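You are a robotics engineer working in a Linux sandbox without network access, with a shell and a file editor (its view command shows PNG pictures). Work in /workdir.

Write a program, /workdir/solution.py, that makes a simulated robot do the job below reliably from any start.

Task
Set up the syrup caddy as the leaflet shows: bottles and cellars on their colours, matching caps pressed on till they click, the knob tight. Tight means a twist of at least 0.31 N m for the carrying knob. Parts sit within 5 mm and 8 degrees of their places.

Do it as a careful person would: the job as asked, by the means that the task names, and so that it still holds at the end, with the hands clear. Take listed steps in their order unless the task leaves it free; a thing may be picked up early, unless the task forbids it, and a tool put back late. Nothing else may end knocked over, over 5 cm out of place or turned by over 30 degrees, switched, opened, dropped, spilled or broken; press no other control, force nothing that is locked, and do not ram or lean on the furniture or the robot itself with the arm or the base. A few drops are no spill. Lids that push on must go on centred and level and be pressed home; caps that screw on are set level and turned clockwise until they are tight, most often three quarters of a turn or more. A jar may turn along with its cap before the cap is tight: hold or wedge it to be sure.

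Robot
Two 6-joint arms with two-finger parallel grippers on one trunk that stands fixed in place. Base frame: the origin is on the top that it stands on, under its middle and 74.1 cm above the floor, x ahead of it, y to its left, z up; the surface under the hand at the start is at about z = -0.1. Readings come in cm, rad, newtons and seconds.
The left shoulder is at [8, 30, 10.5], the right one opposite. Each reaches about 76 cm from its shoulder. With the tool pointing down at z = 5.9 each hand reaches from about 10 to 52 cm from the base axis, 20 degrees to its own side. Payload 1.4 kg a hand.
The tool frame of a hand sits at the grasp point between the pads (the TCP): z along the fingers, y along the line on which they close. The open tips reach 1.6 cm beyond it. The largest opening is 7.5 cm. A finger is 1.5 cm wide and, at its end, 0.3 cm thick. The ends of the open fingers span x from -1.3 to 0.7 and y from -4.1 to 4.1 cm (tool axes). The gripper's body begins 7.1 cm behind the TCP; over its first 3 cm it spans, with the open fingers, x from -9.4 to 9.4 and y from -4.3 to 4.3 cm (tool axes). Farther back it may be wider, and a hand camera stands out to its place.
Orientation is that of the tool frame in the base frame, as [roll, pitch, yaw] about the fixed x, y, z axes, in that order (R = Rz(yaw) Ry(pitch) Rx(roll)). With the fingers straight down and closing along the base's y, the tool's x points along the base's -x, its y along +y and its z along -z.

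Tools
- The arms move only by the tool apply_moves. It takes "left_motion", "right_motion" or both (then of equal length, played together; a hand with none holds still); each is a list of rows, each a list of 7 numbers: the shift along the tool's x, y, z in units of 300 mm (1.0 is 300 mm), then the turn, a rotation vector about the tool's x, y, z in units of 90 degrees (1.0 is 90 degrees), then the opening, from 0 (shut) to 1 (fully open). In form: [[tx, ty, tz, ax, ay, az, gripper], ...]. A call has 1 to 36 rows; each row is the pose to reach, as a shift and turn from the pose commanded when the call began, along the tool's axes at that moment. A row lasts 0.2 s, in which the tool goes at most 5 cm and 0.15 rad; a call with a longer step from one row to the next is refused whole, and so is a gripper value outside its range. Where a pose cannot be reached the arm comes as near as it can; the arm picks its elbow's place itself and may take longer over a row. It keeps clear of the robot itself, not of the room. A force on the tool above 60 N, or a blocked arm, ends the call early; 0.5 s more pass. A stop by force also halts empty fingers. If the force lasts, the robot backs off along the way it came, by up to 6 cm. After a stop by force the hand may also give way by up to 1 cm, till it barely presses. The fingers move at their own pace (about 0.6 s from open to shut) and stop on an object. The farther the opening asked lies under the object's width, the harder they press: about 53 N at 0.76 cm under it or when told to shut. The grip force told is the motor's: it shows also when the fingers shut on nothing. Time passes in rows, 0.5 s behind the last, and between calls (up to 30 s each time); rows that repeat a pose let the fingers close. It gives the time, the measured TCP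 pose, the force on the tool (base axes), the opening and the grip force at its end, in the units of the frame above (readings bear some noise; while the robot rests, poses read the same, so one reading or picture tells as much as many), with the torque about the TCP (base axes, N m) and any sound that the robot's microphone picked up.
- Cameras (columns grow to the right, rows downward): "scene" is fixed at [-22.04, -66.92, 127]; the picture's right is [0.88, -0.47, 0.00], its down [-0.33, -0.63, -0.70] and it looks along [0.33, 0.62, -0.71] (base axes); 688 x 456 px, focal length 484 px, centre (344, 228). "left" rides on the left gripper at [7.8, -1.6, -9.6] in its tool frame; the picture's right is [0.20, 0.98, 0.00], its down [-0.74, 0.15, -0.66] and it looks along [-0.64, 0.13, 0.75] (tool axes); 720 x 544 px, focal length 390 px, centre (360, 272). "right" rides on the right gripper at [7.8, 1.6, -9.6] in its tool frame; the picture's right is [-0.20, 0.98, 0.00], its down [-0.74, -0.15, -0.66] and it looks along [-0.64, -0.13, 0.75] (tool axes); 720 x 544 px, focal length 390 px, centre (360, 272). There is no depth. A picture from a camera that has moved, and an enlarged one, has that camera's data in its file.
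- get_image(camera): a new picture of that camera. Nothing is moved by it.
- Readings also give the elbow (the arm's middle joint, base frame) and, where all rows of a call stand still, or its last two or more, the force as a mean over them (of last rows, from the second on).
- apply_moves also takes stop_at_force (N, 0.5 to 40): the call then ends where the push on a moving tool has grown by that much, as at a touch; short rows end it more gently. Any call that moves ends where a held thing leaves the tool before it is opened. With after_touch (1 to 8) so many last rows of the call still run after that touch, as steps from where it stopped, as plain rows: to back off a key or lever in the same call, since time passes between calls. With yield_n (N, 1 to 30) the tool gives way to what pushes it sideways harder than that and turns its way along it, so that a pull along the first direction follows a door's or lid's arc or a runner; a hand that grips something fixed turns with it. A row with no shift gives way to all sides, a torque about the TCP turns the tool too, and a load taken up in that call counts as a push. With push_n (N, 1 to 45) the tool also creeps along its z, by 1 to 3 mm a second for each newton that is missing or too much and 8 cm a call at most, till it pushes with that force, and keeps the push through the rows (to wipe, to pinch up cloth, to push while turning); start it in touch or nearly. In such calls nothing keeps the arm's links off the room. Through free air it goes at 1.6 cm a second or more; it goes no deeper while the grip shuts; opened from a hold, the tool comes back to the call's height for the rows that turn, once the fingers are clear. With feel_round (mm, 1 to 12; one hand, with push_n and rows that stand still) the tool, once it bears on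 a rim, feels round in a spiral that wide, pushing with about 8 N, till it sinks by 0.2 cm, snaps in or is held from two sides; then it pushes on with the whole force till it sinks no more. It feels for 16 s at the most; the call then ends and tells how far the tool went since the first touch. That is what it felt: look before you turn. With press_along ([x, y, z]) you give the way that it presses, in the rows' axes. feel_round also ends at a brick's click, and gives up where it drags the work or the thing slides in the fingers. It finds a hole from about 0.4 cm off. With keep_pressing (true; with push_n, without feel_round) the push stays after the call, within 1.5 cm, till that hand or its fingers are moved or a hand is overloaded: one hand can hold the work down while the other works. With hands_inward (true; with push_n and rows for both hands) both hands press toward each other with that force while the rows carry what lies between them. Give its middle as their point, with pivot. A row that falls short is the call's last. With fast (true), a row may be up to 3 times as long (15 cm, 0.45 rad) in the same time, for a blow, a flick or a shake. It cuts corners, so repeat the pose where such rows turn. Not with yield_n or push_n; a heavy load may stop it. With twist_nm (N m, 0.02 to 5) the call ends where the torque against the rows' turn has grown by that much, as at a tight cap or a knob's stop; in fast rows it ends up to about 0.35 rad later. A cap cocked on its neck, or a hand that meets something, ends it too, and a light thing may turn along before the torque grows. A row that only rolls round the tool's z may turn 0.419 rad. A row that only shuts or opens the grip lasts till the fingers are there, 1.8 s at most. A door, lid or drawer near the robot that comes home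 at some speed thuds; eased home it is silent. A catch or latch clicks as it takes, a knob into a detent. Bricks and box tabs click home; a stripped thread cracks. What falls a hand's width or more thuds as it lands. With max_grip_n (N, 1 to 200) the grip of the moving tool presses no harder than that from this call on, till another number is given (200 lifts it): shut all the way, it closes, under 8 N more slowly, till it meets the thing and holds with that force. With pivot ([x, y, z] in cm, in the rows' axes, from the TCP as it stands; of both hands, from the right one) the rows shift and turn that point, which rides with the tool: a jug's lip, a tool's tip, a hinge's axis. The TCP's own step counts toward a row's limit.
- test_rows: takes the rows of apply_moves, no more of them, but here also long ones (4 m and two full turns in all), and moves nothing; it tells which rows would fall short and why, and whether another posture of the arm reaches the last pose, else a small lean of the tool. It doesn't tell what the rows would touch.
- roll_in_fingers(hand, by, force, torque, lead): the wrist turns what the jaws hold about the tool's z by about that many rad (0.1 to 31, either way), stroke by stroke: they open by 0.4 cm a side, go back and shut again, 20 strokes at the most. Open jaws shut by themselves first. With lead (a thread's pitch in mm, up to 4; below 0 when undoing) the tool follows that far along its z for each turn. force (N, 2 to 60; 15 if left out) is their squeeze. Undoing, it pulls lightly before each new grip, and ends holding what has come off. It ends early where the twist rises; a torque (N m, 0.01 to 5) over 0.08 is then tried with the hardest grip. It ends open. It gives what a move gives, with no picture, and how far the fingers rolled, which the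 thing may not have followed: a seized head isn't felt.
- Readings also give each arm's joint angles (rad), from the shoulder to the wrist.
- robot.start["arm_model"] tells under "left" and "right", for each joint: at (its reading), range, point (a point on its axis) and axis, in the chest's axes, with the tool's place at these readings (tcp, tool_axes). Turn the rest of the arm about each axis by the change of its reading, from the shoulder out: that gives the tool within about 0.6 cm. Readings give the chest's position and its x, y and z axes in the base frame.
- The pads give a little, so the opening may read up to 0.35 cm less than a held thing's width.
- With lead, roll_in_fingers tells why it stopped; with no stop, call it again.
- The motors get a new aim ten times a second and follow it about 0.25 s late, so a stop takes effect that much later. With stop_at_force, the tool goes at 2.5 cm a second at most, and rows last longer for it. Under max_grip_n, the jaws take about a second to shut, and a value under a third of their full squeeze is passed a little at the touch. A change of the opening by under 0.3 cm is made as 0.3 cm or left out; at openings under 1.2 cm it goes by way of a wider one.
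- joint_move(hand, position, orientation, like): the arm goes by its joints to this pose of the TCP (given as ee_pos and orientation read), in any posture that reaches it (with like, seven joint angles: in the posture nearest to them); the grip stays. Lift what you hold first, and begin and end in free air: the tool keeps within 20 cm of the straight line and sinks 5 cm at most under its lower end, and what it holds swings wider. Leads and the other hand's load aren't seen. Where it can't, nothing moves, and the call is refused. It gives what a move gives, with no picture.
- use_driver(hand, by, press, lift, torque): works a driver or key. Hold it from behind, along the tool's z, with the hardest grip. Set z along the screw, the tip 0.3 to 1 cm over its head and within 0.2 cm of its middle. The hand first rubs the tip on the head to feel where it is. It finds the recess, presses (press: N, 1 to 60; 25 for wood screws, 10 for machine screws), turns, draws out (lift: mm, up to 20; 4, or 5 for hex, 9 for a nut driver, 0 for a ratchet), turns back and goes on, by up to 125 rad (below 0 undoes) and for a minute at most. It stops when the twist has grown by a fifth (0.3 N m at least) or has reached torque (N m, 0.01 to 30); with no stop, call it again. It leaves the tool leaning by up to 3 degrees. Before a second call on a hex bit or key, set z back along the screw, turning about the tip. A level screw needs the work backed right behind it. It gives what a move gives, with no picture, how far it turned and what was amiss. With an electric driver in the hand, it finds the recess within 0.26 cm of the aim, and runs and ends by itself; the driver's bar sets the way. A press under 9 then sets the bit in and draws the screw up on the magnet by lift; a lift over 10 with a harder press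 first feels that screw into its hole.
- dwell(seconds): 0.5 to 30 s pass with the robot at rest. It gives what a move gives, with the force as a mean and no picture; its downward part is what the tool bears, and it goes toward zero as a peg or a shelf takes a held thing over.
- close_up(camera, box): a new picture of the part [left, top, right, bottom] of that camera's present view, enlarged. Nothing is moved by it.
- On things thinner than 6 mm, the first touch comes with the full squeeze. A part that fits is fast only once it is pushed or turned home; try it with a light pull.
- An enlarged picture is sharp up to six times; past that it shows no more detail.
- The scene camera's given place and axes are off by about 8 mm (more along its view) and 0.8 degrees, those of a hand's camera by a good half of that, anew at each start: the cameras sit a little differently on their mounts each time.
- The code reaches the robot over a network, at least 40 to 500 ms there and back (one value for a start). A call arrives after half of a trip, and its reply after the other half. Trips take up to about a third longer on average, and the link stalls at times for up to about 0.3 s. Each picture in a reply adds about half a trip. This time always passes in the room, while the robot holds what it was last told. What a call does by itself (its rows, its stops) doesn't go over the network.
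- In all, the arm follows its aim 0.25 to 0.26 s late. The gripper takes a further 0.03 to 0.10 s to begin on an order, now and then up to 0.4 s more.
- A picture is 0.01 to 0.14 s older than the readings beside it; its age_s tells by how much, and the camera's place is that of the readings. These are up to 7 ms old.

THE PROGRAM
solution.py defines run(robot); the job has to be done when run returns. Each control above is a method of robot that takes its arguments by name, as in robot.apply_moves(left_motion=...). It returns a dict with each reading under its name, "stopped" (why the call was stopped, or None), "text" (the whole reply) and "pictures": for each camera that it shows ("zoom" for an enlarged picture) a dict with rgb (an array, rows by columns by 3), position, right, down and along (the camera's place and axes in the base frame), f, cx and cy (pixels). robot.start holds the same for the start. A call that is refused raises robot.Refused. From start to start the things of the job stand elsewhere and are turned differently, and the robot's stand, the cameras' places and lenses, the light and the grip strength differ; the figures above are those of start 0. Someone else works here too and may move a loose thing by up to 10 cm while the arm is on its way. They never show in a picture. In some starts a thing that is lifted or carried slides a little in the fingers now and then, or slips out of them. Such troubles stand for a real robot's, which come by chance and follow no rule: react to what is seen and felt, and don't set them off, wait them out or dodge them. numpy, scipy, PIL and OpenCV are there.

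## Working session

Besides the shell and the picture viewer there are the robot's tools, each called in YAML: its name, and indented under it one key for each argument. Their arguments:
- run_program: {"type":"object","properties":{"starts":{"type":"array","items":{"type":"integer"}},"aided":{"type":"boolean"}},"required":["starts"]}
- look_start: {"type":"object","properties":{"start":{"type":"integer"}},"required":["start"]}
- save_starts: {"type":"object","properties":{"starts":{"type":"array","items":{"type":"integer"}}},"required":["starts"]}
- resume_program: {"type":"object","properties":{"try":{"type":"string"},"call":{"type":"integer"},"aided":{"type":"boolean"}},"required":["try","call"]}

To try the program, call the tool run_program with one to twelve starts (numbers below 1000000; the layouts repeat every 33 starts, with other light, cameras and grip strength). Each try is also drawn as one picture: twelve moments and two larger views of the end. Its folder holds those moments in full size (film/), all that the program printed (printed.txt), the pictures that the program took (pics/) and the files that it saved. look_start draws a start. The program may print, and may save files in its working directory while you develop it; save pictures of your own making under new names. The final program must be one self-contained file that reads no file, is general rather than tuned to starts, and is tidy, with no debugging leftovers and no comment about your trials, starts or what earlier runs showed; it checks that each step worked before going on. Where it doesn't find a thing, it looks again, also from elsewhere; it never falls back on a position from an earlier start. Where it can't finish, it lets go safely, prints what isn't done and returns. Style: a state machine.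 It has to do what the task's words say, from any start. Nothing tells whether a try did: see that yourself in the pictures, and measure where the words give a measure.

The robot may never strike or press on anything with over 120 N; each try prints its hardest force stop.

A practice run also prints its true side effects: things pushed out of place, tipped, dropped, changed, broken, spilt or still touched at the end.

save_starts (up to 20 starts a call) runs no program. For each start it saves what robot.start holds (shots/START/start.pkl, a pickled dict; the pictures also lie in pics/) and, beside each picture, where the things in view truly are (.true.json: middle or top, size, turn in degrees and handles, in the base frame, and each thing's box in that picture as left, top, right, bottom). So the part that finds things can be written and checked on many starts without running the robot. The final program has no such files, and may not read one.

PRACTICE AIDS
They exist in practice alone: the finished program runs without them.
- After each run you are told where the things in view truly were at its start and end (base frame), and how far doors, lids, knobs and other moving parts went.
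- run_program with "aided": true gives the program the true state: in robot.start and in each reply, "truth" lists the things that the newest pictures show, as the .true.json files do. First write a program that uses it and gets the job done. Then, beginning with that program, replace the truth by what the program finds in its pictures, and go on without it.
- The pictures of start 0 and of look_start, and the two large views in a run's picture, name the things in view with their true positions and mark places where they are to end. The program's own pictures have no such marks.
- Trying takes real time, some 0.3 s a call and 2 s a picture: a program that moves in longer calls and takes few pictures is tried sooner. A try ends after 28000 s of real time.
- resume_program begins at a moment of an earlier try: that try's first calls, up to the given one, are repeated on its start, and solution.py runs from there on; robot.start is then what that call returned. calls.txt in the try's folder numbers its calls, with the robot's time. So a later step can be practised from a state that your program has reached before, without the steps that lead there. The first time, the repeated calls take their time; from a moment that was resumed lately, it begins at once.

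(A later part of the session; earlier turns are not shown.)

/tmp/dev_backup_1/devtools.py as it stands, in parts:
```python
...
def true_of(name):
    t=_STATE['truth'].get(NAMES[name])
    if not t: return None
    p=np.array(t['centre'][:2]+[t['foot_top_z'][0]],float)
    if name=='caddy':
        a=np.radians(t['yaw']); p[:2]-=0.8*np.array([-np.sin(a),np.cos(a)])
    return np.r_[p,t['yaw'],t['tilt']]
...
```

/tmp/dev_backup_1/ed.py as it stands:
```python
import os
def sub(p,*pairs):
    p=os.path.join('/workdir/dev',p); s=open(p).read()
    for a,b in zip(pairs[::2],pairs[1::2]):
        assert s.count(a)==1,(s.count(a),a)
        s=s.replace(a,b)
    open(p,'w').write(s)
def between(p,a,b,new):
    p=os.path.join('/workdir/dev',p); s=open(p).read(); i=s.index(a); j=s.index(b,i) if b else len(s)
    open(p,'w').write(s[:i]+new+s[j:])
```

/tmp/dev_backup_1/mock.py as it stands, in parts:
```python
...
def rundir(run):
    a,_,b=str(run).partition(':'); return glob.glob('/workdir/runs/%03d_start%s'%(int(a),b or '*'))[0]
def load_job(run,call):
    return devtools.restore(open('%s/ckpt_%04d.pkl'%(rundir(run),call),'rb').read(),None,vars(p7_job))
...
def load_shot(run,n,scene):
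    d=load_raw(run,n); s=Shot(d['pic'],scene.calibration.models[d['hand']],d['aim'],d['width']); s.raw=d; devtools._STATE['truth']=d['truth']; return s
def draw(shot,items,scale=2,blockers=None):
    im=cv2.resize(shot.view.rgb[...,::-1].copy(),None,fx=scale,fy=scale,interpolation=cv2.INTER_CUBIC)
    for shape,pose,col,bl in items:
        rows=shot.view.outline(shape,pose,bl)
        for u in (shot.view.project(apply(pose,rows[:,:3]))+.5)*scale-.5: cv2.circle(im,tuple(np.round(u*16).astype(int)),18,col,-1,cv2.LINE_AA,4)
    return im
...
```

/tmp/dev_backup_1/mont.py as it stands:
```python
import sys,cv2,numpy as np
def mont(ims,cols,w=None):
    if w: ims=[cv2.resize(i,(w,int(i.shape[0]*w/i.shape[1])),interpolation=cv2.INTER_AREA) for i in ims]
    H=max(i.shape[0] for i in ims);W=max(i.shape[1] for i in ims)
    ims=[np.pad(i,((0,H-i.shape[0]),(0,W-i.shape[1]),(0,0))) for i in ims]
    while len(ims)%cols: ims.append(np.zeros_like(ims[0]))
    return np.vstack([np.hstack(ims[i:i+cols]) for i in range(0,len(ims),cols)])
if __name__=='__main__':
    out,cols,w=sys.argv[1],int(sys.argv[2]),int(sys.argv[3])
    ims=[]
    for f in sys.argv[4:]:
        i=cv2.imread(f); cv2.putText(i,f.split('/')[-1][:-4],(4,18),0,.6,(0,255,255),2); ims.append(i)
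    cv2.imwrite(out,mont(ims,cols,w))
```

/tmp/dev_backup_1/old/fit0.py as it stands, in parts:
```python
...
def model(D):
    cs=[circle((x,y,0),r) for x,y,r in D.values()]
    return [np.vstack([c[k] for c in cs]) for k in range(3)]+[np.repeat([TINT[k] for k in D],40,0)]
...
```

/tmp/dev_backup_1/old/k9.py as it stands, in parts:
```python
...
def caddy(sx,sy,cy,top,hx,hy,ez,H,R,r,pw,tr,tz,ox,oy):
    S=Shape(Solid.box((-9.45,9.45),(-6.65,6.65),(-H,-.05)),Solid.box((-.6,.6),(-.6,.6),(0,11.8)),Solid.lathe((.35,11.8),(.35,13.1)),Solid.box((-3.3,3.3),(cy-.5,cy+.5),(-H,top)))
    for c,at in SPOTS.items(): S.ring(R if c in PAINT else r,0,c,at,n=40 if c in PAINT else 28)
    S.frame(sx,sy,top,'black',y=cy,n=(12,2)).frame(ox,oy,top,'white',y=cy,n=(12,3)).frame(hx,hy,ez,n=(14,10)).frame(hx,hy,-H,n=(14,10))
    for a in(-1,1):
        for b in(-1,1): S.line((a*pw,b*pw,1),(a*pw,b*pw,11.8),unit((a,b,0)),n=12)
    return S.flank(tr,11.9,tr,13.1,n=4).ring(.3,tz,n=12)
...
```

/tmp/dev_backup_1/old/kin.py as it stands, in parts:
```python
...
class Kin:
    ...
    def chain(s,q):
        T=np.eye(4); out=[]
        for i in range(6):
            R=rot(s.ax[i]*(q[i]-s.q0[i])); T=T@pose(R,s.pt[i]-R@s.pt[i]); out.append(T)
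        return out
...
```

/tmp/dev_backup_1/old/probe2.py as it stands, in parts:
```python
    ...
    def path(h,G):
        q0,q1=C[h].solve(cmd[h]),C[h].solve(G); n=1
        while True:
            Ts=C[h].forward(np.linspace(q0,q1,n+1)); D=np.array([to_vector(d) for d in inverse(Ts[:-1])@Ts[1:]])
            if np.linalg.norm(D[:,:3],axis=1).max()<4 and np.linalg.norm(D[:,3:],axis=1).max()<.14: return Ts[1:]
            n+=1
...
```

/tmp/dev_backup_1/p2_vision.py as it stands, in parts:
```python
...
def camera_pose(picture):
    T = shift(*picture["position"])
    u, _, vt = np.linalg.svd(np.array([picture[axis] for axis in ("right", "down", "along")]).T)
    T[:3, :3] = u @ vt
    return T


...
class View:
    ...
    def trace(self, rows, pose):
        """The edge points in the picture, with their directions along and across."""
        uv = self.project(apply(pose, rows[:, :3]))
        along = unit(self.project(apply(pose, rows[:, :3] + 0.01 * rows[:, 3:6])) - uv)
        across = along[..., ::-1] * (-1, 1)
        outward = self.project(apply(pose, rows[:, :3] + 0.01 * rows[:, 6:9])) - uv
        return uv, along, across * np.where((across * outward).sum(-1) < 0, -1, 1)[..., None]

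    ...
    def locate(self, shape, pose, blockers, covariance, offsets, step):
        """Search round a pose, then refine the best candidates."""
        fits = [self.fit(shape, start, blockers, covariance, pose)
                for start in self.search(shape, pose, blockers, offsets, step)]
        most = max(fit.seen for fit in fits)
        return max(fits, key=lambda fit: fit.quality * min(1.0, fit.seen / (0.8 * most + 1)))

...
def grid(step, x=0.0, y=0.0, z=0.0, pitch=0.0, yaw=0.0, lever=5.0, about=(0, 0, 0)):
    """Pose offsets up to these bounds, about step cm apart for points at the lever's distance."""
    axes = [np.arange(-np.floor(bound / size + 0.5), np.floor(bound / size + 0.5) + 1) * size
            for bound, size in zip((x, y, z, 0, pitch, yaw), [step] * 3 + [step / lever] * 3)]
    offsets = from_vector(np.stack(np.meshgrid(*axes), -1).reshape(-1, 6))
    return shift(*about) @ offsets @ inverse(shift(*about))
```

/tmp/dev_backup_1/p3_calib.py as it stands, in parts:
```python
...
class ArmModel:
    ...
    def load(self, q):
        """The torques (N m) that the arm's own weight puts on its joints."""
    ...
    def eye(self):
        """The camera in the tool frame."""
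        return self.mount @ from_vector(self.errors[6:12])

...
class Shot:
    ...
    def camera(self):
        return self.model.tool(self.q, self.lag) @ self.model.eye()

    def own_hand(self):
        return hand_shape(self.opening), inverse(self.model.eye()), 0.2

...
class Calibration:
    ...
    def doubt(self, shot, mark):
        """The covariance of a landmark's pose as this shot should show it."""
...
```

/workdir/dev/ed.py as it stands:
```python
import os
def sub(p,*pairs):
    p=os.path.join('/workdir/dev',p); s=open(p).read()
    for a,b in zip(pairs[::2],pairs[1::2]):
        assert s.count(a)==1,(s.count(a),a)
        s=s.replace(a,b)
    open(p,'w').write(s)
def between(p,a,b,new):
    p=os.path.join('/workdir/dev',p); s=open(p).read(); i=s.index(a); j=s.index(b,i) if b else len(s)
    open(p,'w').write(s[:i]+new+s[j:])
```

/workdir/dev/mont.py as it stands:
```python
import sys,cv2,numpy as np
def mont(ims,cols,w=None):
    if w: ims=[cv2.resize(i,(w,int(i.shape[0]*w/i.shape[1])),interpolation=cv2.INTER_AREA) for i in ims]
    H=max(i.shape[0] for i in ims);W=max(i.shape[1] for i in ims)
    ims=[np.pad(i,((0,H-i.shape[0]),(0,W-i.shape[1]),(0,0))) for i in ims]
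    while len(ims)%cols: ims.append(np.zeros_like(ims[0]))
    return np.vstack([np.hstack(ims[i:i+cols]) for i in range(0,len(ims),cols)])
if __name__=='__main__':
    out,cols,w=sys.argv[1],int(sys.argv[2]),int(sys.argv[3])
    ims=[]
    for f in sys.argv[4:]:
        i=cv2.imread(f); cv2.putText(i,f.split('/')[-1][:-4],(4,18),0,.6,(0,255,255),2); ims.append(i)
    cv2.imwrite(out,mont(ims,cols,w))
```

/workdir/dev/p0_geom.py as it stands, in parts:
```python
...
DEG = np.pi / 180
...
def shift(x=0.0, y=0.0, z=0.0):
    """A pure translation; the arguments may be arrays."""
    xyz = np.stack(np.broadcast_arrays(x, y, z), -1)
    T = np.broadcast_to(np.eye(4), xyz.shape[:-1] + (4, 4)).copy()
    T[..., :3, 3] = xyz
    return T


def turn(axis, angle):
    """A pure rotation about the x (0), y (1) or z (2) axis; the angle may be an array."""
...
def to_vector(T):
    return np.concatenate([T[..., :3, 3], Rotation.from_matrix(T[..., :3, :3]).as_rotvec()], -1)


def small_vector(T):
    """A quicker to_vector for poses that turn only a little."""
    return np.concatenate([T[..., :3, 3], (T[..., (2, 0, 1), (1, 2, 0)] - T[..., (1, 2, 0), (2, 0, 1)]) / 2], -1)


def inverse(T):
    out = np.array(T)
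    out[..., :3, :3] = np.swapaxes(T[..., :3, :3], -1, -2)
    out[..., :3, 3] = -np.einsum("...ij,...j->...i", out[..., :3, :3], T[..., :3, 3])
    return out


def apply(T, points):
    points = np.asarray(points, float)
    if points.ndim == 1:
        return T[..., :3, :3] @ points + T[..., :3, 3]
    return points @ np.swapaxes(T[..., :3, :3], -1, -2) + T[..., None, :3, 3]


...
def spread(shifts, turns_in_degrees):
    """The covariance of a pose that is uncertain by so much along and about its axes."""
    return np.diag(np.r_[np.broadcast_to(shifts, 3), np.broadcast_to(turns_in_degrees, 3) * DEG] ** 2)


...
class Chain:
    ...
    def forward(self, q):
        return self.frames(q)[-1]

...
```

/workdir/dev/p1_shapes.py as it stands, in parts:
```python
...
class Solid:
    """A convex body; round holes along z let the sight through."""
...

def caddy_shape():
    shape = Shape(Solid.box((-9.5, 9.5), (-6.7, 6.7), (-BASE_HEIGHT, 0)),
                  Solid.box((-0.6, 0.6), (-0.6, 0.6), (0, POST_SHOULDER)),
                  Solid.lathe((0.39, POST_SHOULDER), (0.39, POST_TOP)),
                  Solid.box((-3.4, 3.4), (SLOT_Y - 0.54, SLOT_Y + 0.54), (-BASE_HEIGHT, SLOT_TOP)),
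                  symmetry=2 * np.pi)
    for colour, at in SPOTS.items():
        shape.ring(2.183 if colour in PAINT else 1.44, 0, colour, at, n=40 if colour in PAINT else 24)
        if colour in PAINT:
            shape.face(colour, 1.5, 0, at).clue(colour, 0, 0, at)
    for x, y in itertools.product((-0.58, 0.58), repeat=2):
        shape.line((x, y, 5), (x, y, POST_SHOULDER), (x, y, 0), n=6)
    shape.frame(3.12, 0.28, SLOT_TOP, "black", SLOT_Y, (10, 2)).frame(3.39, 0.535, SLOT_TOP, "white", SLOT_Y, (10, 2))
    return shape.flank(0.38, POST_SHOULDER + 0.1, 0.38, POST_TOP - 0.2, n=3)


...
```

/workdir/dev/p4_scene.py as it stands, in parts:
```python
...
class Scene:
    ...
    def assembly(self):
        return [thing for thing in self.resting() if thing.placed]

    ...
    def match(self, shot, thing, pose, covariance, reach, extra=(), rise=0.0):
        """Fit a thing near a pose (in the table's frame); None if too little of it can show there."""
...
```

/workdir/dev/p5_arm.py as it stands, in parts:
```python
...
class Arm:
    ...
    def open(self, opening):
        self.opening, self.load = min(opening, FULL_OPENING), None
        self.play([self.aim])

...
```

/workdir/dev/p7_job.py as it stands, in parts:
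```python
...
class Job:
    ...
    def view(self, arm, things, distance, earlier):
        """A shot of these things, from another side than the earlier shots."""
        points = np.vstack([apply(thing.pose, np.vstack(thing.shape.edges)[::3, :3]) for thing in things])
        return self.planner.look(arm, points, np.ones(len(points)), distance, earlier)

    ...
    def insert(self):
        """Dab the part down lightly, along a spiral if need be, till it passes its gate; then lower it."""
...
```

```bash
cd /workdir/dev; python - <<'E'
from ed import *
sub('p1_shapes.py','''def caddy_shape():
''','''class Group(Shape):
    """Several shapes that move as one; the members are (shape, pose in the group) pairs."""

    def __init__(self, members):
        super().__init__(Solid(np.vstack([apply(pose, shape.corners) for shape, pose in members])),
                         symmetry=2 * np.pi, crisp=0.9)
        self.members = members

    def outline(self, eye):
        parts = []
        for shape, pose in self.members:
            points, along, outward, tint = np.hsplit(shape.outline(apply(inverse(pose), eye)), 4)
            parts.append(np.hstack([apply(pose, points), along @ pose[:3, :3].T, outward @ pose[:3, :3].T, tint]))
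        return np.vstack(parts)

    def hides(self, eye, points, grow):
        return np.any([shape.hides(apply(inverse(pose), eye), apply(inverse(pose), points), grow)
                       for shape, pose in self.members], 0)


def caddy_shape():
''')
E
cat > /tmp/o/a.py <<'E'
import sys; sys.path.insert(0,'/workdir/dev')
from mock import *
import re
def shots_of(run):
    out=[]; state=None
    for l in open(rundir(run)+'/trace.txt'):
        m=re.match(r'\[(\d+)\|[^\]]*\] ===== (\w+) (.*)',l)
        if m: state=(int(m.group(1)),m.group(2),m.group(3))
        m=re.match(r'\[(\d+)\|[^\]]*\] shot (\d+)',l)
        if m: out.append((int(m.group(2)),)+state)
    return out
for run in sys.argv[1:]:
    last=None
    for n,c,st,name in shots_of(run):
        if st not in('line_up','check') or (c==last and name!='sign'): continue
        last=c
        job,_=load_job(run,c); sc=job.scene; s=load_shot(run,n,sc); d=s.raw
        P=sc.caddy.pose; g=Group([(t.shape,inverse(P)@t.pose) for t in sc.assembly()])
        extra=[(sc.things[d['load']].shape,inverse(s.model.eye())@d['load_pose'],.1)] if d['load'] else []
        pose=inverse(s.camera())@P; t=time.time()
        f=s.view.locate(g,pose,[s.own_hand()]+extra,spread((.6,.6,.15),(.4,.4,3)),grid(.2,1.4,1.4,yaw=.1,lever=8),.2)
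        print(n,d['hand'][0],st[:2],name,f.seen,'%.2f'%f.quality,to_vector(inverse(pose)@f.pose)/np.r_[1,1,1,DEG,DEG,DEG],true_of('caddy')[:2]-P[:2,3],'%.2f'%(time.time()-t))
E
cd /tmp/o; python a.py 20:15
```

```text
22 l li short spacer 160 0.96 [ 0.02  0.03  0.01 -0.03 -0.03  0.07] [1.15 0.28] 0.06
24 l ch short spacer 228 0.89 [ 0.09 -0.14  0.04 -0.08  0.14 -0.09] [1.15 0.28] 0.06
26 r li guide plate 40 0.92 [-0.13  0.19 -0.04 -0.13  0.07  0.05] [1.18 0.31] 0.04
28 r ch guide plate 213 0.91 [ 0.03  0.01 -0.01 -0.21 -0.04  0.14] [1.15 0.29] 0.06
30 l li black cellar 256 0.95 [-0.05 -0.04  0.08 -0.11  0.01  0.16] [1.13 0.25] 0.07
32 l ch black cellar 389 0.85 [ 0.1  -0.15  0.08  0.02  0.29 -0.09] [1.13 0.25] 0.08
34 l li white cellar 337 0.89 [ 0.    0.12 -0.02  0.25  0.32 -0.02] [1.19 0.25] 0.08
36 l ch white cellar 469 0.75 [-0.13  0.07  0.06  0.26 -0.03 -0.83] [1.17 0.24] 0.09
38 r li long spacer 227 0.89 [-0.04 -0.09 -0.02 -0.09 -0.08  0.15] [1.14 0.26] 0.07
40 r ch long spacer 310 0.75 [-0.   -0.06 -0.04  0.04 -0.31 -0.29] [1.15 0.25] 0.07
42 r li knob 385 0.84 [-0.12 -0.08 -0.03 -0.27 -0.06  0.18] [1.17 0.29] 0.08
43 r li knob 390 0.81 [-0.13 -0.04  0.02 -0.26 -0.04  0.09] [1.17 0.29] 0.08
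45 r ch knob 396 0.76 [ 0.05 -0.12 -0.05 -0.19 -0.12 -0.44] [1.07 0.16] 0.08
47 l li green bottle 250 0.76 [-0.02  0.02  0.02  0.04  0.17  0.01] [1.16 0.22] 0.09
49 l ch green bottle 352 0.61 [-0.03  0.03 -0.04 -0.04  0.03  0.08] [1.15 0.22] 0.08
51 l li blue bottle 199 0.87 [-0.02  0.07  0.05 -0.05 -0.16  0.08] [1.06 0.16] 0.10
53 l ch blue bottle 308 0.68 [-0.03 -0.08  0.07  0.17  0.17 -0.01] [1.06 0.16] 0.09
55 l li red bottle 193 0.73 [ 0.11 -0.09  0.01  0.02 -0.4  -0.83] [1.06 0.16] 0.09
57 l ch red bottle 306 0.70 [ 0.01 -0.04 -0.05 -0.07 -0.02  0.05] [1.06 0.16] 0.10
59 l li yellow bottle 376 0.55 [ 0.04 -0.03  0.01 -0.07  0.07  0.34] [1.06 0.16] 0.10
61 l ch yellow bottle 670 0.64 [ 0.01  0.03 -0.03 -0.13  0.08 -0.01] [1.06 0.16] 0.13
63 l li green cap 257 0.71 [-0.13  0.01 -0.02 -0.21  0.51 -0.6 ] [1.06 0.16] 0.09
65 l ch green cap 302 0.80 [-0.04 -0.03 -0.03 -0.16  0.15 -0.04] [1.06 0.16] 0.10
67 l li blue cap 255 0.77 [-0.03 -0.01 -0.02  0.    0.    0.11] [1.06 0.16] 0.09
69 l ch blue cap 301 0.77 [-0.08  0.05 -0.01 -0.01  0.03  0.46] [1.06 0.16] 0.10
71 l li red cap 420 0.70 [ 0.05  0.08  0.03  0.37 -0.2  -0.08] [1.06 0.16] 0.11
73 l ch red cap 484 0.60 [ 0.01 -0.03 -0.   -0.03 -0.02  0.03] [1.06 0.16] 0.11
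75 l li yellow cap 507 0.72 [ 0.01 -0.01  0.03  0.13 -0.27 -0.3 ] [1.06 0.16] 0.12
77 l ch yellow cap 832 0.69 [ 0.03 -0.04  0.07  0.38 -0.41  0.06] [1.06 0.16] 0.14
79 r li sign 443 0.55 [-0.16  0.77  0.03  0.19 -0.26  0.  ] [1.06 0.16] 0.12
80 r li sign 410 0.45 [-0.22  0.82  0.07  0.21  0.58  0.32] [1.06 0.16] 0.13
81 r li sign 440 0.40 [-0.22  0.79  0.08  0.04 -0.01  0.41] [1.06 0.16] 0.13
82 r li sign 416 0.29 [-0.24  0.75  0.09  0.38  0.25  0.43] [1.06 0.16] 0.12
83 r li sign 416 0.26 [-0.35  0.83  0.06  0.19  0.32  1.15] [1.06 0.16] 0.13
84 r li sign 408 0.36 [-0.21  0.99  0.03  0.08  1.05  1.14] [1.06 0.16] 0.13
86 r li sign 437 0.39 [-0.3   0.45  0.03  0.15  0.33 -3.43] [1.06 0.16] 0.12
87 r li sign 400 0.30 [-0.32  0.96  0.04  0.37  0.23  0.69] [1.06 0.16] 0.13
88 r ch sign 469 0.30 [-0.03  0.84  0.02  0.13 -0.02 -0.07] [1.06 0.16] 0.13
89 r ch sign 275 0.48 [ 0.07  0.08  0.03 -0.11 -0.07  0.29] [1.06 0.16] 0.10
90 r ch sign 212 0.56 [ 0.1  -0.81 -0.04  0.09  0.25  0.21] [1.06 0.16] 0.10
91 r ch sign 565 0.53 [-0.05 -0.03 -0.09 -0.04 -0.1   0.21] [1.06 0.16] 0.13
```

```bash
cat > /tmp/o/b.py <<'E'
import sys; sys.path.insert(0,'/workdir/dev')
from mock import *
from mont import mont
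run='20:15'; ims=[]
job,_=load_job(run,526); sc=job.scene
m=sc.calibration.models['right']; print(m.errors[:6]/DEG,m.errors[6:9],m.errors[9:12]/DEG,m.errors[12:15],m.errors[15:]/DEG)
m=sc.calibration.models['left']; print(m.errors[:6]/DEG,m.errors[6:9],m.errors[9:12]/DEG,m.errors[12:15],m.errors[15:]/DEG)
for s in sc.calibration.shots:
    if s.model is not m: print(s.q/DEG,len(s.sightings),small_vector(s.slip)/np.r_[1,1,1,DEG,DEG,DEG],np.mean([x[2] for x in s.sightings.values()]).round(2))
for n in (79,89,90,91):
    s=load_shot(run,n,sc); d=s.raw
    print(n,s.q/DEG,np.sqrt(np.diag(sc.calibration.doubt(s,sc.caddy.mark)))/np.r_[1,1,1,DEG,DEG,DEG],s.model.load(s.q))
    P=sc.caddy.pose; g=Group([(t.shape,inverse(P)@t.pose) for t in sc.assembly()])
    pose=inverse(s.camera())@P
    f=s.view.locate(g,pose,[s.own_hand()],spread((.6,.6,.15),(.4,.4,3)),grid(.2,1.4,1.4,yaw=.1,lever=8),.2)
    ims.append(draw(s,[(g,f.pose,(0,255,255),[s.own_hand()])],2))
cv2.imwrite('/workdir/pics/m.png',mont(ims,2,900))
E
cd /tmp/o; python b.py
```

```text
[-0.15 -0.05 -0.26  3.91 -0.07 -1.66] [-0.23  0.26  0.5 ] [-0.62 -0.3  -0.27] [ 0.51  0.01 -0.07] [-0.04 -0.58 -0.12  0.04  0.07  0.2   1.31 -0.09 -0.01  0.   -0.03 -0.03 -0.06]
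[ 0.08 -0.07  0.01  0.73  0.67 -0.26] [-0.07 -0.11  0.23] [-0.3  -0.17 -0.15] [-0.43  0.    0.31] [ 0.19 -0.52  0.07  0.04  0.1   0.41  0.77 -0.1  -0.01 -0.01 -0.02 -0.03 -0.03]
[ 61.18   4.09  84.75  65.48  15.47 -94.17] 8 [ 0.03  0.02 -0.02 -0.02  0.03  0.1 ] 0.86
[63.97 33.75 39.9  74.67 18.38 77.6 ] 5 [-0.    0.01 -0.04 -0.01  0.07 -0.11] 0.87
[56.65 24.32 55.06 79.9   7.09 20.85] 10 [ 0.01  0.01  0.04 -0.04  0.14 -0.03] 0.87
[ 20.02 -16.25 115.69  46.85 -54.08  91.32] 7 [-0.02 -0.02 -0.02  0.05 -0.07 -0.07] 0.83
[ 24.61  -5.52  89.03  67.08 -20.63 -58.94] 3 [-0.02 -0.   -0.01  0.06 -0.14  0.04] 0.87
[ 49.94  -4.45  97.31  75.09  33.27 -62.68] 4 [ 0.    0.02  0.02 -0.01 -0.02  0.01] 0.96
[-29.07 -15.62 109.33  77.66 -50.29 103.22] 6 [-0.01 -0.    0.04 -0.   -0.02  0.06] 0.93
[  1.97 -10.78  94.19  79.87 -18.3  -60.78] 5 [-0.02 -0.01 -0.    0.   -0.09  0.06] 0.94
[  50.47   -5.69   95.08   77.73   39.32 -106.64] 5 [ 0.02 -0.01  0.01  0.    0.03  0.11] 0.92
[ 35.6  -12.83  98.12  69.77   8.33 106.51] 4 [-0.01 -0.01 -0.03  0.04  0.01 -0.05] 0.92
[15.09 15.88 85.31 55.15 -1.11 -1.37] 1 [-0.07 -0.01  0.01 -0.03 -0.1  -0.03] 0.82
[52.11 40.22 35.97 82.32  7.85 26.26] 1 [-0.03 -0.01 -0.01  0.03 -0.04 -0.03] 0.91
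[52.27 41.18 33.87 82.88  8.34 26.03] 1 [ 0.01 -0.04 -0.03  0.09  0.01 -0.01] 0.85
[51.84 39.48 36.63 80.74  7.63 25.88] 2 [ 0.04 -0.01  0.01 -0.02  0.06 -0.01] 0.92
[ 19.31 -11.7  114.32  49.32  -1.05  -1.09] 4 [ 0.06  0.    0.01 -0.02  0.14 -0.03] 0.84
[51.74 36.07 37.87 78.6   3.54 11.01] 3 [-0.02  0.02  0.02 -0.04 -0.03 -0.01] 0.95
[51.72 36.08 37.83 78.62  3.52 11.  ] 3 [-0.01  0.01  0.01 -0.03 -0.02 -0.  ] 0.97
[51.81 29.3  55.14 66.59  3.72 11.11] 4 [ 0.    0.04  0.02 -0.01 -0.    0.01] 0.94
[  6.65 -13.67 116.2   49.78  -0.46   0.7 ] 1 [ 0.02  0.02  0.03 -0.06  0.02  0.  ] 0.86
[ 48.88  36.09  43.26  76.8  -11.9  -25.51] 5 [-0.07 -0.03 -0.03  0.04 -0.1  -0.01] 0.85
[ 48.99  35.51  43.31  76.42 -12.51 -25.88] 4 [ 0.07 -0.    0.   -0.01  0.1  -0.01] 0.86
[ 49.69  33.76  44.2   74.99  -7.83 -15.56] 4 [-0.01  0.03 -0.01 -0.04 -0.01 -0.  ] 0.97
79 [ 41.24  54.99  28.22  77.85 -24.29 -55.78] [0.12 0.12 0.06 0.12 0.12 1.01] [ 0.   11.8   4.97  0.4   0.14  0.  ]
89 [ 33.84  43.44  54.15  46.4  -36.51  28.63] [0.12 0.12 0.06 0.12 0.11 1.01] [ 0.   11.28  5.54  0.7   0.23  0.  ]
90 [ 48.57  49.28  40.61  62.89  33.31 102.42] [0.12 0.12 0.06 0.12 0.12 1.01] [ 0.   11.65  5.33  0.6  -0.19  0.  ]
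91 [ 69.57  50.32  41.98  62.92  48.31 -76.05] [0.12 0.12 0.06 0.12 0.12 1.01] [ 0.   11.67  5.25  0.48 -0.33  0.  ]
```

View /workdir/pics/m.png

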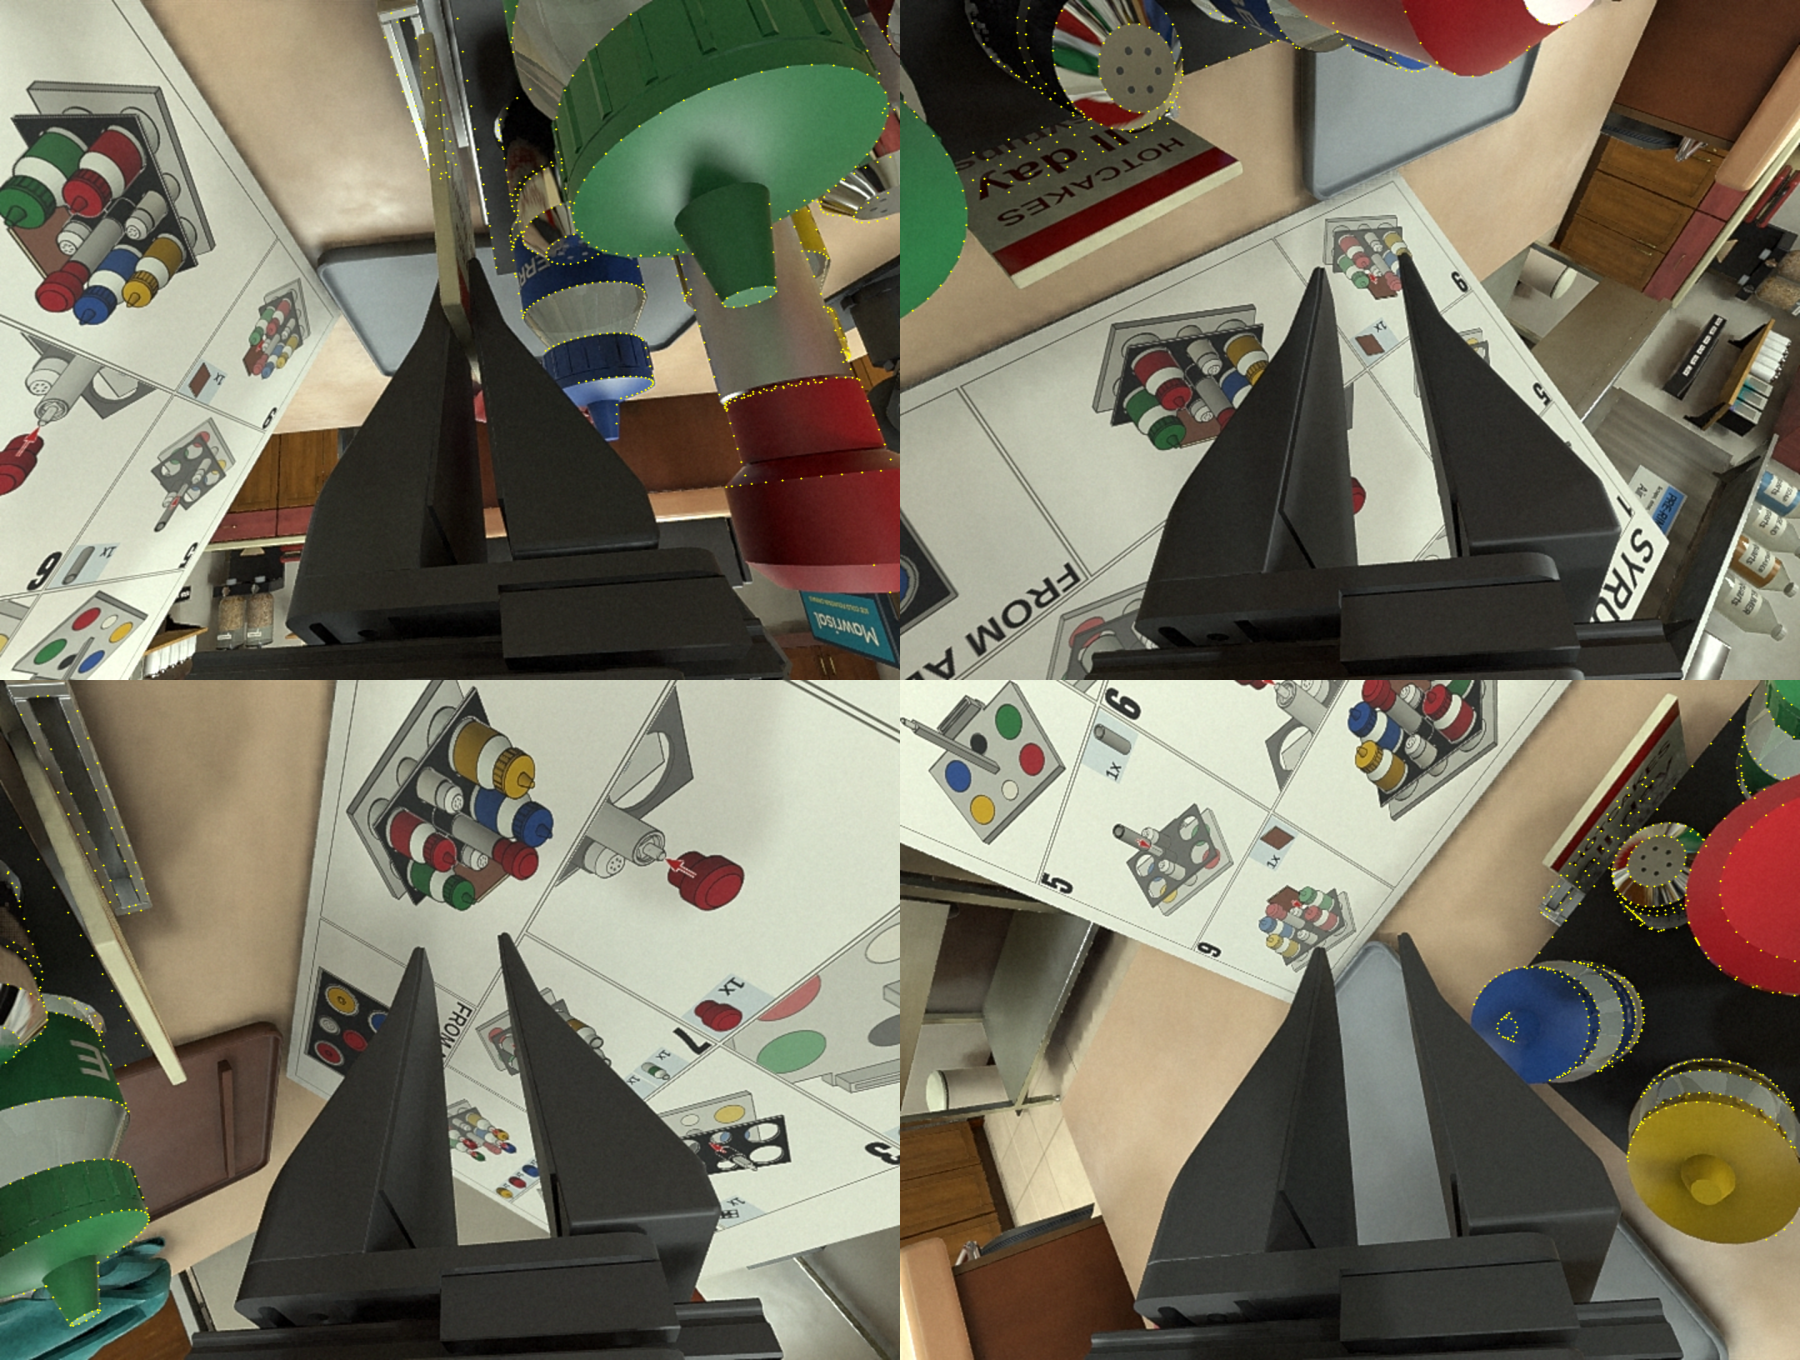

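```bash
cat > /tmp/o/b.py <<'E'
import sys; sys.path.insert(0,'/workdir/dev')
from mock import *
from mont import mont
run='20:15'; ims=[]
job,_=load_job(run,526); sc=job.scene
s=load_shot(run,79,sc); tc=true_of('caddy'); TC=shift(*tc[:2],tc[2]+1.2)@turn(2,tc[3]*DEG)
for t in sc.assembly(): print(t.name,to_vector(inverse(sc.caddy.pose)@t.pose)/np.r_[1,1,1,DEG,DEG,DEG],apply(inverse(TC),true_of(t.name)[:3]),true_of(t.name)[4])
for n in (79,90):
    s=load_shot(run,n,sc); d=s.raw
    P=sc.caddy.pose; g=Group([(t.shape,inverse(P)@t.pose) for t in sc.assembly()])
    pose=inverse(s.camera())@P
    f=s.view.locate(g,pose,[s.own_hand()],spread((.6,.6,.15),(.4,.4,3)),grid(.2,1.4,1.4,yaw=.1,lever=8),.2)
    im=draw(s,[(g,f.pose,(0,255,255),[s.own_hand()]),(g,pose,(255,0,255),[s.own_hand()])],3)
    ims.append(im[:1100,800:1700] if n==79 else im[:1100,:900])
cv2.imwrite('/workdir/pics/m.png',mont(ims,2,800))
E
cd /tmp/o; python b.py
```

```text
caddy [ 0.  0. -0.  0.  0.  0.] [ 0.  -0.  -1.2] 0.0
guide plate [-0.01 -0.11  2.59 -0.26  0.24 -0.64] [-0.05 -0.    2.6 ] 0.0
red cap [ 5.94 -3.32  8.36 -0.05 -0.09 -0.66] [ 5.83 -3.29  8.4 ] 0.0
yellow cap [-5.89 -3.08  8.43  0.15 -0.07 -0.46] [-5.96 -3.14  8.4 ] 0.0
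green cap [ 5.96  2.87  8.38 -0.09 -0.31 -0.5 ] [5.81 2.93 8.4 ] 0.0
blue cap [-6.02  3.14  8.39  0.06  0.15 -0.55] [-6.07  3.1   8.4 ] 0.0
red bottle [ 5.97 -3.28 -0.    0.05 -0.46 -0.65] [ 5.83 -3.29  0.  ] 0.0
yellow bottle [-5.86 -3.01  0.04  0.52 -0.27 -0.47] [-5.96 -3.14  0.  ] 0.0
green bottle [ 5.99  2.89 -0.01  0.14  0.15 -0.5 ] [5.81 2.93 0.  ] 0.0
blue bottle [-6.04  3.2   0.04  0.61  0.14 -0.55] [-6.07  3.1   0.  ] 0.0
knob [ 0.09 -0.09 11.89 -0.01 -0.12 -1.33] [ 0.04 -0.02 11.9 ] 0.0
short spacer [ 0.05 -0.01  0.    0.1   0.05  0.1 ] [ 0.04 -0.02  0.  ] 0.0
long spacer [-0.05 -0.07  5.84  0.06  0.18  0.22] [-0.05 -0.    5.8 ] 0.0
black cellar [ 0.14  3.96 -0.    0.42 -0.01  0.36] [0.1  3.94 0.  ] 0.0
white cellar [-0.04 -3.98  0.02  0.25 -0.56  0.3 ] [-0.11 -3.97  0.  ] 0.0
```

View /workdir/pics/m.png

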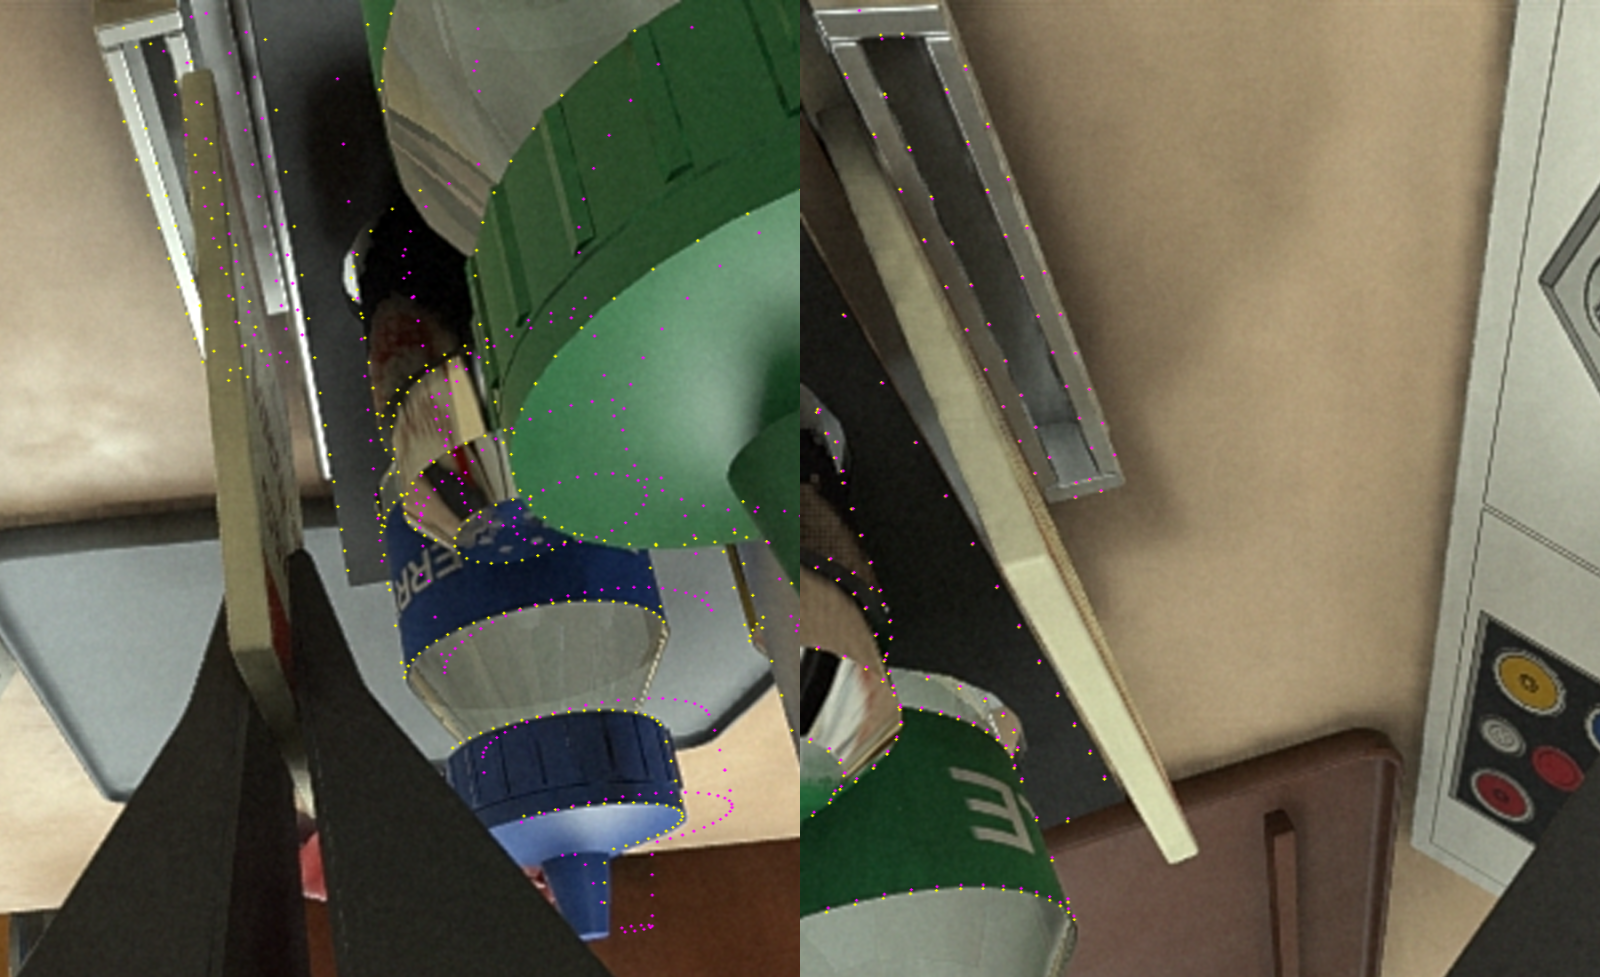

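```bash
cat > /tmp/o/b.py <<'E'
import sys; sys.path.insert(0,'/workdir/dev')
from mock import *
from mont import mont
run='20:15'; ims=[]
job,_=load_job(run,526); sc=job.scene
ch=job.arms[1].chain; print(ch.low/DEG,ch.high/DEG,ch.upper,ch.fore,ch.bend/DEG)
for n in range(78,104):
    s=load_shot(run,n,sc); d=s.raw
    P=sc.caddy.pose; g=Group([(t.shape,inverse(P)@t.pose) for t in sc.assembly()])
    pose=inverse(s.camera())@P
    extra=[(sc.things[d['load']].shape,inverse(s.model.eye())@d['load_pose'],.1)] if d['load'] else []
    f=s.view.locate(g,pose,[s.own_hand()]+extra,spread((.6,.6,.3),(1.5,1.5,3)),grid(.2,1.4,1.4,yaw=.1,lever=8),.2)
    cam=P@inverse(f.pose)
    print(n,d['hand'],f.seen,'%.2f'%f.quality,cam[:3,3]-s.camera()[:3,3],small_vector(cam@inverse(s.camera()))[3:]/DEG,s.q/DEG,np.abs(s.model.chain.forward(s.q)@s.model.mount-camera_pose(d['pic'])).max().round(3),true_of('knob'),true_of('green cap')[:2])
E
cd /tmp/o; python b.py; sed -n '533,537p' /workdir/runs/020_start15/calls.txt | cut -c1-300; ls /workdir/runs/020_start15/film
```

```text
[-137.51  -88.     20.63  -88.    -88.   -118.  ] [137.51 118.   175.    88.    88.   118.  ] 26.400691278828287 25.220049563789523 -13.757823224505598
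78 right 244 0.60 [-0.01  0.02 -0.19] [ 0.26 -0.07 -0.14] [  0.49 -12.87 114.14  76.56 -27.77 -91.83] 0.0 [ 36.1   5.6  12.8 -35.    0. ] [40.1  0.5]
79 right 445 0.54 [-0.66 -0.38 -0.09] [ 0.21  0.26 -0.09] [ 41.24  54.99  28.22  77.85 -24.29 -55.78] 0.0 [ 36.1   5.6  12.8 -35.    0. ] [40.1  0.5]
80 right 431 0.41 [-0.9  -0.36  0.04] [-0.53  0.03 -0.76] [ 41.52  55.22  29.02  77.09 -24.55 -55.31] 0.0 [ 36.1   5.6  12.8 -35.    0. ] [40.1  0.5]
81 right 452 0.41 [-0.88 -0.55  0.01] [-0.31  0.1  -0.94] [ 41.26  55.54  26.76  78.28 -24.4  -55.36] 0.0 [ 36.1   5.6  12.8 -35.    0. ] [40.1  0.5]
82 right 427 0.39 [-0.6  -0.32 -0.17] [-0.13  0.51 -0.1 ] [ 41.48  54.22  30.04  76.47 -24.35 -55.21] 0.0 [ 36.1   5.6  12.8 -35.    0. ] [40.1  0.5]
83 right 420 0.43 [-0.6  -0.48 -0.16] [-0.29  0.74 -0.31] [ 41.2   55.51  28.11  77.77 -24.35 -55.62] 0.0 [ 36.1   5.6  12.8 -35.    0. ] [40.1  0.5]
84 right 440 0.44 [-0.79 -0.37 -0.14] [-0.11  0.5  -0.15] [ 41.45  56.59  25.07  79.17 -24.36 -55.12] 0.0 [ 36.1   5.6  12.8 -35.    0. ] [40.1  0.5]
85 right 216 0.61 [ 0.09  0.05 -0.25] [ 0.31 -0.17  0.01] [  0.19 -12.67 114.67  76.69 -27.79 -92.67] 0.0 [ 36.1   5.6  12.8 -35.    0. ] [40.1  0.5]
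86 right 452 0.55 [-0.73 -0.41 -0.17] [ 0.22  0.41 -0.1 ] [ 41.19  56.16  25.68  79.44 -24.34 -55.66] 0.0 [ 36.1   5.6  12.8 -35.    0. ] [40.1  0.5]
87 right 427 0.38 [-0.88 -0.5  -0.11] [-0.22  0.4  -0.54] [ 41.44  57.22  24.52  79.51 -24.13 -55.19] 0.0 [ 36.1   5.6  12.8 -35.    0. ] [40.1  0.5]
88 right 438 0.45 [-0.71 -0.2  -0.17] [0.19 0.39 0.12] [ 41.24  54.14  29.29  77.09 -24.61 -55.89] 0.0 [ 36.1   5.6  12.8 -35.    0. ] [40.1  0.5]
89 right 212 0.59 [-0.11 -0.03 -0.07] [ 0.09 -0.05  0.07] [ 33.84  43.44  54.15  46.4  -36.51  28.63] 0.0 [ 36.1   5.6  12.8 -35.    0. ] [40.1  0.5]
90 right 205 0.67 [-0.03 -0.11 -0.08] [ 0.1  -0.13  0.11] [ 48.57  49.28  40.61  62.89  33.31 102.42] 0.0 [ 36.1   5.6  12.8 -35.    0. ] [40.1  0.5]
91 right 508 0.60 [ 0.07 -0.08 -0.03] [ 0.14  0.04 -0.32] [ 69.57  50.32  41.98  62.92  48.31 -76.05] 0.0 [ 36.1   5.6  12.8 -35.    0. ] [40.1  0.5]
92 left 489 0.58 [ 0.11 -0.15 -0.03] [ 0.26 -0.05 -0.41] [  -7.48    1.84  104.72   37.97   20.95 -101.22] 0.0 [ 36.1   5.6  12.8 -35.    0. ] [40.1  0.5]
93 left 592 0.65 [ 0.01 -0.05 -0.  ] [ 0.1  -0.09  0.07] [-27.63  37.12  48.97  77.51  17.36 -50.55] 0.0 [ 36.1   5.6  12.8 -35.    0. ] [40.1  0.5]
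94 left 685 0.68 [ 0.28 -0.06 -0.13] [-0.1   0.75 -0.29] [-30.51  26.69  58.8   82.02  -4.02  80.54] 0.0 [ 36.1   5.6  12.8 -35.    0. ] [40.1  0.5]
95 left 766 0.81 [ 0.03  0.   -0.02] [-0.04  0.   -0.06] [-38.61   6.2   88.47  74.71  -2.08   3.26] 0.0 [ 36.1   5.6  12.8 -35.    0. ] [40.1  0.5]
96 left 761 0.69 [ 0.05 -0.11 -0.  ] [0.06 0.09 0.11] [  -8.8    28.98   80.55   61.71   45.25 -108.08] 0.0 [ 36.1   5.6  12.8 -35.    0. ] [40.1  0.5]
97 left 870 0.66 [ 0.04 -0.13  0.04] [ 0.1  -0.08  0.01] [ -35.28   18.96   68.18   70.19    0.91 -104.55] 0.0 [ 36.1   5.6  12.8 -35.    0. ] [40.1  0.5]
98 left 95 0.83 [-0.28  0.05 -0.08] [-0.33 -0.12  0.24] [-19.58 -18.31 111.39  74.19 -14.27 103.44] 0.0 [ 36.1   5.6  12.8 -35.    0. ] [40.1  0.5]
99 left 523 0.74 [ 0.    0.14 -0.07] [ 0.02 -0.14 -0.11] [-48.59 -13.64 107.39  74.71   5.65   2.64] 0.0 [ 36.1   5.6  12.8 -35.    0. ] [40.1  0.5]
100 left 489 0.60 [ 0.11 -0.28 -0.1 ] [0.31 0.03 0.17] [-85.61  38.14  72.27  79.76 -53.7   71.08] 0.0 [ 36.1   5.6  12.8 -35.    0. ] [40.1  0.5]
101 left 0 0.00 [ 0. -0. -0.] [0. 0. 0.] [ -39.07   52.33   41.93   67.53   50.2  -106.5 ] 0.0 [ 36.1   5.6  12.8 -35.    0. ] [40.1  0.5]
102 left 0 0.00 [-0.  0. -0.] [ 0. -0.  0.] [-23.35  25.26  86.89  79.43 -33.14  75.32] 0.0 [ 36.1   5.6  12.8 -35.    0. ] [40.1  0.5]
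103 left 146 0.78 [-0.37 -0.22 -0.59] [ 0.44 -1.16 -0.01] [-72.52   7.59  83.32  68.35   0.24 -66.04] 0.0 [ 36.1   5.6  12.8 -35.    0. ] [40.1  0.5]
533 1017.0 s apply_moves
534 1021.9 s apply_moves
535 1021.9 s get_image
536 1023.7 s apply_moves
537 1025.4 s apply_moves
00_0s.png
01_54s.png
02_98s.png
03_201s.png
04_288s.png
05_446s.png
06_612s.png
07_887s.png
08_1042s.png
09_1283s.png
10_1504s.png
11_1850s.png
```

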